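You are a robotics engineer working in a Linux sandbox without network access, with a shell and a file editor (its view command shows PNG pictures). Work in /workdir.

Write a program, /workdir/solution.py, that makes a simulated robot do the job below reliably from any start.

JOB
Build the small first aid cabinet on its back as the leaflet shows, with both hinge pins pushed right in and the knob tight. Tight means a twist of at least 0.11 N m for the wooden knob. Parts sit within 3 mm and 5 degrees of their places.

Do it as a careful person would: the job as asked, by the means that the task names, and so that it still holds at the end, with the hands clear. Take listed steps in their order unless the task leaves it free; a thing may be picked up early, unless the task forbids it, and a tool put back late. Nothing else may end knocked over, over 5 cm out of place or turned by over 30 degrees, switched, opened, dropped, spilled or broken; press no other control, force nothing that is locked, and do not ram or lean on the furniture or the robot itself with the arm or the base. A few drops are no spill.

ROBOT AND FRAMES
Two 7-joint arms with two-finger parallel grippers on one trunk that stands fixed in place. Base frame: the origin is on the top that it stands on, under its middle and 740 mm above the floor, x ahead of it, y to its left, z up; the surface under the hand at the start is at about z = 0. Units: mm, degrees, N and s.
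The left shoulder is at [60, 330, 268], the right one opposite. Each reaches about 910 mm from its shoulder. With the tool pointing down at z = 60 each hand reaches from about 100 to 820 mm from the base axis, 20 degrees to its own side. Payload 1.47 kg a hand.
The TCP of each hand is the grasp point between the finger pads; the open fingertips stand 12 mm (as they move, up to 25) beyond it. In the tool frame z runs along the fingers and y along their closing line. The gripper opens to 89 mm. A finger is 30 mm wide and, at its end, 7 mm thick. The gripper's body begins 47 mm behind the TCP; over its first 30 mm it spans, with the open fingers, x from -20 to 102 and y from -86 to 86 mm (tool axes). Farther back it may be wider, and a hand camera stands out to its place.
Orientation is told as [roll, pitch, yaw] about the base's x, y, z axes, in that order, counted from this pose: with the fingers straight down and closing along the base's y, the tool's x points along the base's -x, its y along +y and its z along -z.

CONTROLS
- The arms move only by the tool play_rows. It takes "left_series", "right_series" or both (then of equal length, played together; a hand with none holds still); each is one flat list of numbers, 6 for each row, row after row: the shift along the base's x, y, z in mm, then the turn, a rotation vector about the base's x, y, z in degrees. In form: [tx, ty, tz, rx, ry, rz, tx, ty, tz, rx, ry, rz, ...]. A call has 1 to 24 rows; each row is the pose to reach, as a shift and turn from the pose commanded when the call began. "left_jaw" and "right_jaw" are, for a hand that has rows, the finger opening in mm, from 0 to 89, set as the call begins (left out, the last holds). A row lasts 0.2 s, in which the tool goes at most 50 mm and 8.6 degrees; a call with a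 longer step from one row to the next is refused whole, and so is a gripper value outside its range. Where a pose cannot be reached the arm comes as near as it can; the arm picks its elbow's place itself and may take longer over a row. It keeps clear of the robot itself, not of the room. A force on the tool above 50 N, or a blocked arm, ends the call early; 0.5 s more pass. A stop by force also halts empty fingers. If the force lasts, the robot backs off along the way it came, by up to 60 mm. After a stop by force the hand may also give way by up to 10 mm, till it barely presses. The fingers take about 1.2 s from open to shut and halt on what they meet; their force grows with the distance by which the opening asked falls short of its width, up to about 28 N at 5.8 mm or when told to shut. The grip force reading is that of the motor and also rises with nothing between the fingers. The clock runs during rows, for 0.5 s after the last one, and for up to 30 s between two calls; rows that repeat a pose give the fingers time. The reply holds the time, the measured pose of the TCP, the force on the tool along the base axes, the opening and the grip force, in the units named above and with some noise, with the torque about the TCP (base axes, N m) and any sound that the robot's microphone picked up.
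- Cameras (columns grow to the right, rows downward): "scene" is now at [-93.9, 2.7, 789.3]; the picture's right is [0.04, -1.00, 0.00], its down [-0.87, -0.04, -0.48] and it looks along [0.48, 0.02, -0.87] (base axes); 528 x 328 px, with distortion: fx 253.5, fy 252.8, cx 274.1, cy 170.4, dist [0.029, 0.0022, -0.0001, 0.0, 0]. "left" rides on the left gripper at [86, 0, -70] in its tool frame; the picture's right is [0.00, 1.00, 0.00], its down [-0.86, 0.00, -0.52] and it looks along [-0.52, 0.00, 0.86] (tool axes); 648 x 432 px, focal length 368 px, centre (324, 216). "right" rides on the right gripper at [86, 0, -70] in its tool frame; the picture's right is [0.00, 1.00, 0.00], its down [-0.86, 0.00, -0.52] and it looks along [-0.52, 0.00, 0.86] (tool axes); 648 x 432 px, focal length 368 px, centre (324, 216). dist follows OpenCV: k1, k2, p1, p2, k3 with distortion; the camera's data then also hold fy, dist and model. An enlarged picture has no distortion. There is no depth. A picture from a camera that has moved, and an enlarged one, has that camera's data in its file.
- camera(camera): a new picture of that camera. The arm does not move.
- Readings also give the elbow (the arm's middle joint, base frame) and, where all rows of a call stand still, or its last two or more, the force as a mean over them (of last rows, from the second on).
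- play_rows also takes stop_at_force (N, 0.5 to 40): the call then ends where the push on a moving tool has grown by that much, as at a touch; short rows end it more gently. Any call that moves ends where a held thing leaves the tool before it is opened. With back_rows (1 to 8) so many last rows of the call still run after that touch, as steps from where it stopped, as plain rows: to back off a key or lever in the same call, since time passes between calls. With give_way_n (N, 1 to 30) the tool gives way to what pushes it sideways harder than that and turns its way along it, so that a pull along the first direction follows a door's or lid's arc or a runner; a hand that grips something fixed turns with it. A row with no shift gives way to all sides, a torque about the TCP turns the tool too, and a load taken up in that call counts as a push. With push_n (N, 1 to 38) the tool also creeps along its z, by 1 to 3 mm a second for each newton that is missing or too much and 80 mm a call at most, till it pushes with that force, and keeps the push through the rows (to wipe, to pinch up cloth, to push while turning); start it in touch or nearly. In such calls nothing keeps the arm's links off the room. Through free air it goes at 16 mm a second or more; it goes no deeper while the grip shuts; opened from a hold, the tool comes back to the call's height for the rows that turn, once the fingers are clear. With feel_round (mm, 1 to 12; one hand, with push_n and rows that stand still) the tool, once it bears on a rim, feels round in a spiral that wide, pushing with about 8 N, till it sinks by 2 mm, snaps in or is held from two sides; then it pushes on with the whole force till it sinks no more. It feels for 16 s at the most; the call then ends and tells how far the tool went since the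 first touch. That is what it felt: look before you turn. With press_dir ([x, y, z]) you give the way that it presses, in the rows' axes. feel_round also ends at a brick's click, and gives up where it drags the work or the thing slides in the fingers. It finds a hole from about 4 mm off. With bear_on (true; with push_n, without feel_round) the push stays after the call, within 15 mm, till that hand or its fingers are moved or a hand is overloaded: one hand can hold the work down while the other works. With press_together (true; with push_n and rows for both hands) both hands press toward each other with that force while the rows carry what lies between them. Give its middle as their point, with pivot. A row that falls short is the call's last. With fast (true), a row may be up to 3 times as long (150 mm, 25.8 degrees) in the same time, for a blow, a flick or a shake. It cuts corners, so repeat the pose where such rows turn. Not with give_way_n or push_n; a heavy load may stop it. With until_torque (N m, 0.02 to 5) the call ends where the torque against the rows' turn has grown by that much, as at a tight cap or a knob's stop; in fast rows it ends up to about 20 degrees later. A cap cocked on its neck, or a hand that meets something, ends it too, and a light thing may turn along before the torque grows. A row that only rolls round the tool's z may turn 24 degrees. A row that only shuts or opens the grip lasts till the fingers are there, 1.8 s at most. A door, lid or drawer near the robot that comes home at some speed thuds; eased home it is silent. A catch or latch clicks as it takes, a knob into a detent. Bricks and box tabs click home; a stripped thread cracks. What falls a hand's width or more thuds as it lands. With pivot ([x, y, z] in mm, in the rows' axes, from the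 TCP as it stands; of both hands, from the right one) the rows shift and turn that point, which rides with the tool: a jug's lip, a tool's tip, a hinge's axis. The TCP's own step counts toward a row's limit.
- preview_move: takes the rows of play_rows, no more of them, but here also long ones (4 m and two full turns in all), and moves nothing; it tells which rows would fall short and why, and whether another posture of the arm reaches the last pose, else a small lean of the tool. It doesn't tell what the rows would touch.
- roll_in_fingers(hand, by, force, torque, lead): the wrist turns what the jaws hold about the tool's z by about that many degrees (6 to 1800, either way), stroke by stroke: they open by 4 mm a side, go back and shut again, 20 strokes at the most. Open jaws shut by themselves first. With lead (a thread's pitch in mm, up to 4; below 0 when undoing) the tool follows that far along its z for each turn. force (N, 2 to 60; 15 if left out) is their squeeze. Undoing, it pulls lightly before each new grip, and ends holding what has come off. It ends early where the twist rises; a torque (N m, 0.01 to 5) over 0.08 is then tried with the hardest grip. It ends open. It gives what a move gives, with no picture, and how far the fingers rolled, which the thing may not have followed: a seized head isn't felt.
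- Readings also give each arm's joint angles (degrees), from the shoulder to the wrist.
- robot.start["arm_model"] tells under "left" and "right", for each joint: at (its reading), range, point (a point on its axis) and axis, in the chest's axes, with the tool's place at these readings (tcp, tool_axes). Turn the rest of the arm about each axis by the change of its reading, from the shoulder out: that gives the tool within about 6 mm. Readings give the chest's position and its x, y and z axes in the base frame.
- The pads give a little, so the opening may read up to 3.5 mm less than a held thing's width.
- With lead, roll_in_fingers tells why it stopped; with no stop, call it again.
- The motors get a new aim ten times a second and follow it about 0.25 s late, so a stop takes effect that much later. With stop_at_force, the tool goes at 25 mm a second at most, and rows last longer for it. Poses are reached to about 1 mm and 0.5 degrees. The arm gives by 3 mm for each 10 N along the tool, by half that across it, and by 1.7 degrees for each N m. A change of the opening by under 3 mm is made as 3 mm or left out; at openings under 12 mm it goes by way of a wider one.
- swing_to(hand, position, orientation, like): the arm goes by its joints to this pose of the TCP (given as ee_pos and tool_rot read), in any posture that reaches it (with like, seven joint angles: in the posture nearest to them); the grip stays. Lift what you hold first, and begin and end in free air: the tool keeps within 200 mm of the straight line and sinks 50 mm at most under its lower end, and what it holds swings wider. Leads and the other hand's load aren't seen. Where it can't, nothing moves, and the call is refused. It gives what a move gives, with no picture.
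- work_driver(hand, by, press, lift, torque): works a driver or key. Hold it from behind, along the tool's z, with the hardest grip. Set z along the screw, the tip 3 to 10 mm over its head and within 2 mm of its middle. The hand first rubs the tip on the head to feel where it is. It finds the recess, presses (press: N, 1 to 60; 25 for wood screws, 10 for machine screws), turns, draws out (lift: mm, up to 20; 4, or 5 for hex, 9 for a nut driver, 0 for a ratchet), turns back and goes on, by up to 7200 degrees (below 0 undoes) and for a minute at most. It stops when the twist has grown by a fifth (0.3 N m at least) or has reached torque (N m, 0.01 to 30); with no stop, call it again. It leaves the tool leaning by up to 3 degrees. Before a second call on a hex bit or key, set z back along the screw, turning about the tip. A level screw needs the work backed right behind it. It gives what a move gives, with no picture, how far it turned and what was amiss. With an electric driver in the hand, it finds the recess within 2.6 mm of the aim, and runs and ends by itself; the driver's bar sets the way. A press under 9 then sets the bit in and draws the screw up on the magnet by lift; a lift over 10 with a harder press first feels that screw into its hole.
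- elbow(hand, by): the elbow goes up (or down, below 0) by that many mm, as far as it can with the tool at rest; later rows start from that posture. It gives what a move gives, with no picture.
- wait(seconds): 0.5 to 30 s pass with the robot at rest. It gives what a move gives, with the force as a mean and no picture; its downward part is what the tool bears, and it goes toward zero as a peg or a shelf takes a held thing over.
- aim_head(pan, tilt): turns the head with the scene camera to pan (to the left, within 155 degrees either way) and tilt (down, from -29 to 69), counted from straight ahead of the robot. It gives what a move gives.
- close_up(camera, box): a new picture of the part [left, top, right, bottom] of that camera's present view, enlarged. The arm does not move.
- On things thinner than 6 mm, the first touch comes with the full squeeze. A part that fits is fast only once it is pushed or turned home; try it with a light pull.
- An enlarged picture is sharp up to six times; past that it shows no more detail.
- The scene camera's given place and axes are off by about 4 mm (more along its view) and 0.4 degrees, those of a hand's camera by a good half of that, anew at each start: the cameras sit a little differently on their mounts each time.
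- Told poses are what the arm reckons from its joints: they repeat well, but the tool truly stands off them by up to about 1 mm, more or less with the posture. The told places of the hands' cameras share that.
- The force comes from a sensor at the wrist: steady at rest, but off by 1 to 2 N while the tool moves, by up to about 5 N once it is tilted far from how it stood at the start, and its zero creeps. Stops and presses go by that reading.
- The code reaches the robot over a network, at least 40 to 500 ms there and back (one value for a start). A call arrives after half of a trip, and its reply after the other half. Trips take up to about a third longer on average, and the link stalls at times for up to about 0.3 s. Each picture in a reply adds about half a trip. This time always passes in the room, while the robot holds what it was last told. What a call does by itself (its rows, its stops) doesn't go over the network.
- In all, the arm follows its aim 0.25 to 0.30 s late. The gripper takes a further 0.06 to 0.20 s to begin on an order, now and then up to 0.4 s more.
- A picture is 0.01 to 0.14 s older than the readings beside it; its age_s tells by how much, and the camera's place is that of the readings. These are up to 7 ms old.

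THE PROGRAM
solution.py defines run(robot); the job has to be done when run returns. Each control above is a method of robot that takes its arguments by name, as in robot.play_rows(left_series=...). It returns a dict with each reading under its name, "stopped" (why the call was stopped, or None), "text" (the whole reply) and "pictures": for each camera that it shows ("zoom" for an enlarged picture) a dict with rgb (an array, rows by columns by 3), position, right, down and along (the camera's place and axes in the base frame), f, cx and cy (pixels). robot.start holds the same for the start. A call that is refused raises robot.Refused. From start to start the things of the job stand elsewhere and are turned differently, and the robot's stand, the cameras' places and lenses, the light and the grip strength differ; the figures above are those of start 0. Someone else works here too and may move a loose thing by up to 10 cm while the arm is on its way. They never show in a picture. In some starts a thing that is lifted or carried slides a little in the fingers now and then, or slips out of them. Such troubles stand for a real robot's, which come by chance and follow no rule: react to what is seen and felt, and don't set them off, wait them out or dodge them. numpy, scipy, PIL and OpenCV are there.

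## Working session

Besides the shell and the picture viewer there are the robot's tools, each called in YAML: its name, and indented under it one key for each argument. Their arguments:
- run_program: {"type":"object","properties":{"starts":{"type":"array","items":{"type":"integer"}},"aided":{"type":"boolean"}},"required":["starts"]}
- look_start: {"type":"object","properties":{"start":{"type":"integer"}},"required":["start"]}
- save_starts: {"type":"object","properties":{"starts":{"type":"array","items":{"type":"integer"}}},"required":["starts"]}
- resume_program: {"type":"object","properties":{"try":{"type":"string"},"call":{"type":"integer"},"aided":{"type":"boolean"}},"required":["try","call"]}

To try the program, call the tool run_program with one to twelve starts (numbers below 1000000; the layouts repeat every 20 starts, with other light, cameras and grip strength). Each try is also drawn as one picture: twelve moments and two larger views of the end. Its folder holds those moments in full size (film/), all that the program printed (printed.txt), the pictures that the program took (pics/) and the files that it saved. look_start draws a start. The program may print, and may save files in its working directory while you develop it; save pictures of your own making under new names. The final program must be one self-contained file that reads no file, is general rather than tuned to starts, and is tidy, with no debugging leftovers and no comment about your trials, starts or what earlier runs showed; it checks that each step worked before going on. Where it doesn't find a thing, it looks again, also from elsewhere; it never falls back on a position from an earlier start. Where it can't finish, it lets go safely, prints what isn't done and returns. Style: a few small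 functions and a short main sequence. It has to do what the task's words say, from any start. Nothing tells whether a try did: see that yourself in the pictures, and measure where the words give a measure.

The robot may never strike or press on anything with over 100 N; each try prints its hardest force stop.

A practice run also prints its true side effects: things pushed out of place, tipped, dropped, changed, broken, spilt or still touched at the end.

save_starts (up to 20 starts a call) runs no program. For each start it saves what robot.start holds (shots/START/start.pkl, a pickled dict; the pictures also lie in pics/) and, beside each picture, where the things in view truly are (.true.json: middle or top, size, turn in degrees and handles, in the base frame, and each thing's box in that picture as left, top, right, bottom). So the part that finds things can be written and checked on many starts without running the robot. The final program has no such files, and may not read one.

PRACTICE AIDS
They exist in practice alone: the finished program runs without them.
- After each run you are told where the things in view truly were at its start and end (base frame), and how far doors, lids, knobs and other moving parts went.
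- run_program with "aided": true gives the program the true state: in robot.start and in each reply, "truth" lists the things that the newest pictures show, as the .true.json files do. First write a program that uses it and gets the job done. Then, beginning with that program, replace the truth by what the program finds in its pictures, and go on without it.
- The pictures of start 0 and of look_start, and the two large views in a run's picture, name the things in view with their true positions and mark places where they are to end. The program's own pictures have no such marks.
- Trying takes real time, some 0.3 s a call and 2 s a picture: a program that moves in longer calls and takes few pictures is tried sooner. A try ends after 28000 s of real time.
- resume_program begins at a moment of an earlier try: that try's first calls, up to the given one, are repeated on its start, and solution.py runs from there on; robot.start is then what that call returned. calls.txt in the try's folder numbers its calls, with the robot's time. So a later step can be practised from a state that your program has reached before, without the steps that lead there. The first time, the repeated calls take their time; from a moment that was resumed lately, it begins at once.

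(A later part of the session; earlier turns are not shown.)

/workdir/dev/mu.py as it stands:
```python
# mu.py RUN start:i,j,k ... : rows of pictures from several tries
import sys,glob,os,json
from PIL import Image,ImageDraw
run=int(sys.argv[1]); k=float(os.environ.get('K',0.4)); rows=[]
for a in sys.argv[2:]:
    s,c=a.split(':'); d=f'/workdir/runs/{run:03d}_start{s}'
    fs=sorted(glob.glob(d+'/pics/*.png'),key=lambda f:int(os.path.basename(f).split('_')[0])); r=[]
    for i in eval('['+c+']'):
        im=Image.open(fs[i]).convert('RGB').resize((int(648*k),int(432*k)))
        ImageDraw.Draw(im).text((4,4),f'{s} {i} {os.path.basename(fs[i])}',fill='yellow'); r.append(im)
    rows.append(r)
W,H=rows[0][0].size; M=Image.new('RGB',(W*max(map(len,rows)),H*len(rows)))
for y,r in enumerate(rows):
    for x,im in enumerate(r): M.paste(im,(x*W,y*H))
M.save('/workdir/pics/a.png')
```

View /workdir/pics/a.png

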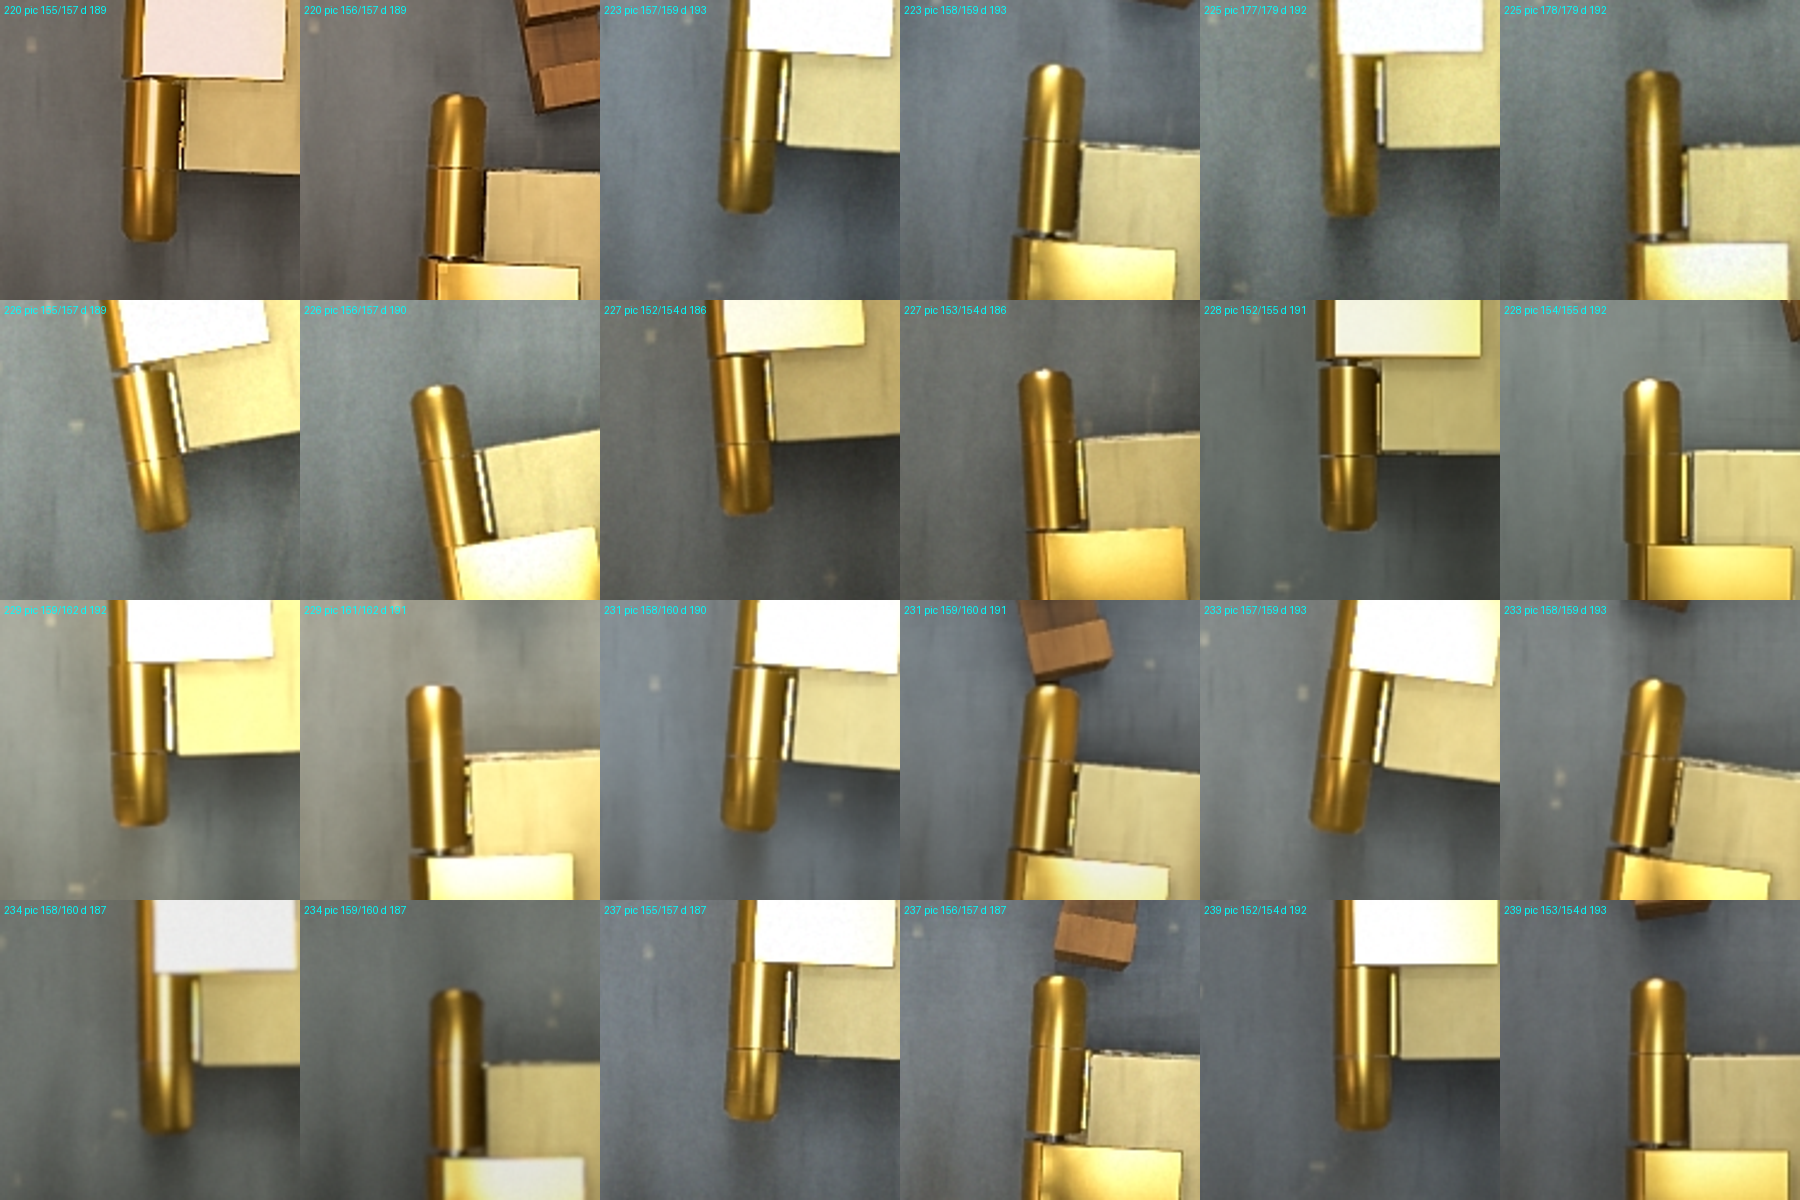

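```bash
cd /workdir/dev; K=0.3 python3 mu.py 102 "225:*range(86,96)" "225:*range(96,106)" "225:*range(106,116)" "225:*range(124,134)" "225:*range(165,175)" "220:*range(106,116)" "223:*range(109,119)" "229:*range(110,120)" "231:*range(108,118)" "234:*range(110,120)"
```

```text
(no output)
```

View /workdir/pics/a.png

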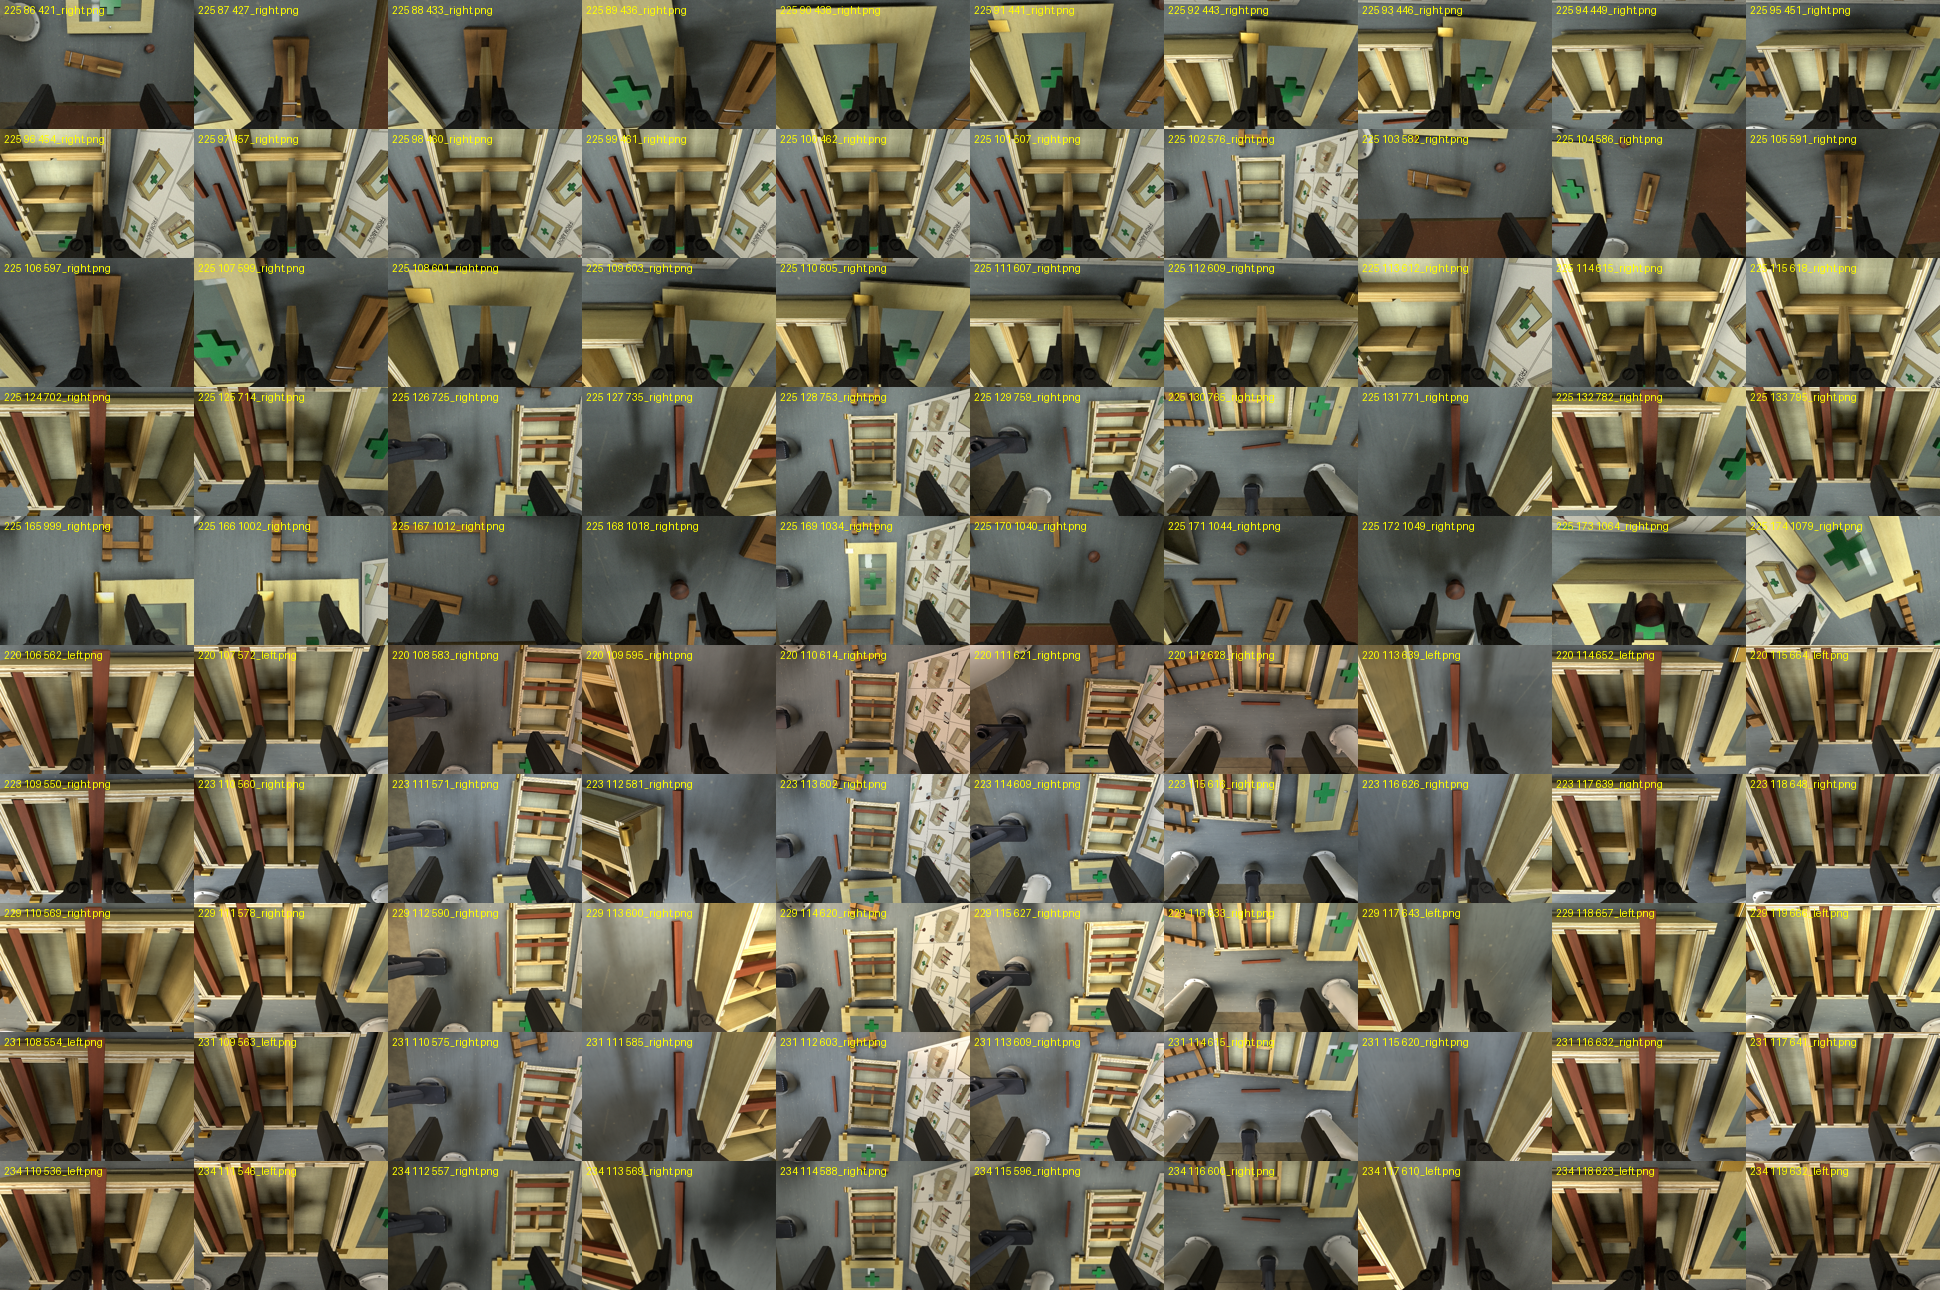

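View /workdir/runs/102_start225/film.png

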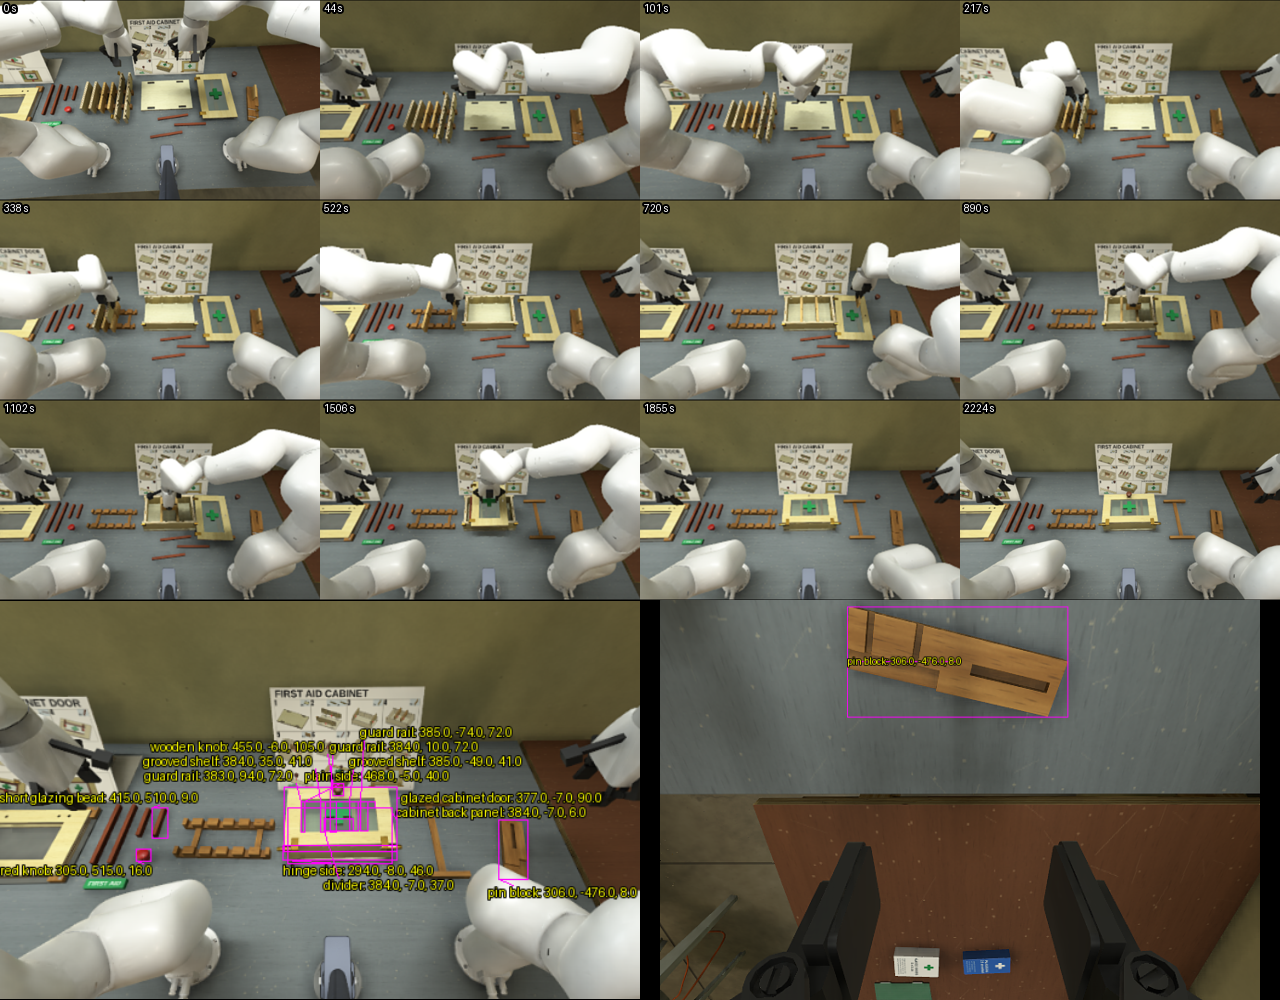

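```bash
cd /workdir; rm -rf __pycache__; cmp solution.py runs/102_start239/solution.py && cmp solution.py runs/101_start370/solution.py && echo identical; grep -nE "open\(|truth|pickle|\.save|imwrite|print\(" solution.py; grep -n "^import\|^from" solution.py; awk 'length>120' solution.py | wc -l
```

```text
identical
1295:        print(f"Stopped: {trouble}. Not done: {', '.join(step[2].name for step in to_do) or 'the last check'}.")
1299:        print(f"The hands are not put aside: {trouble}.")
8:import itertools
9:from contextlib import suppress
10:from dataclasses import dataclass, replace
12:import cv2
13:import numpy as np
14:from scipy.spatial.transform import Rotation
0
```

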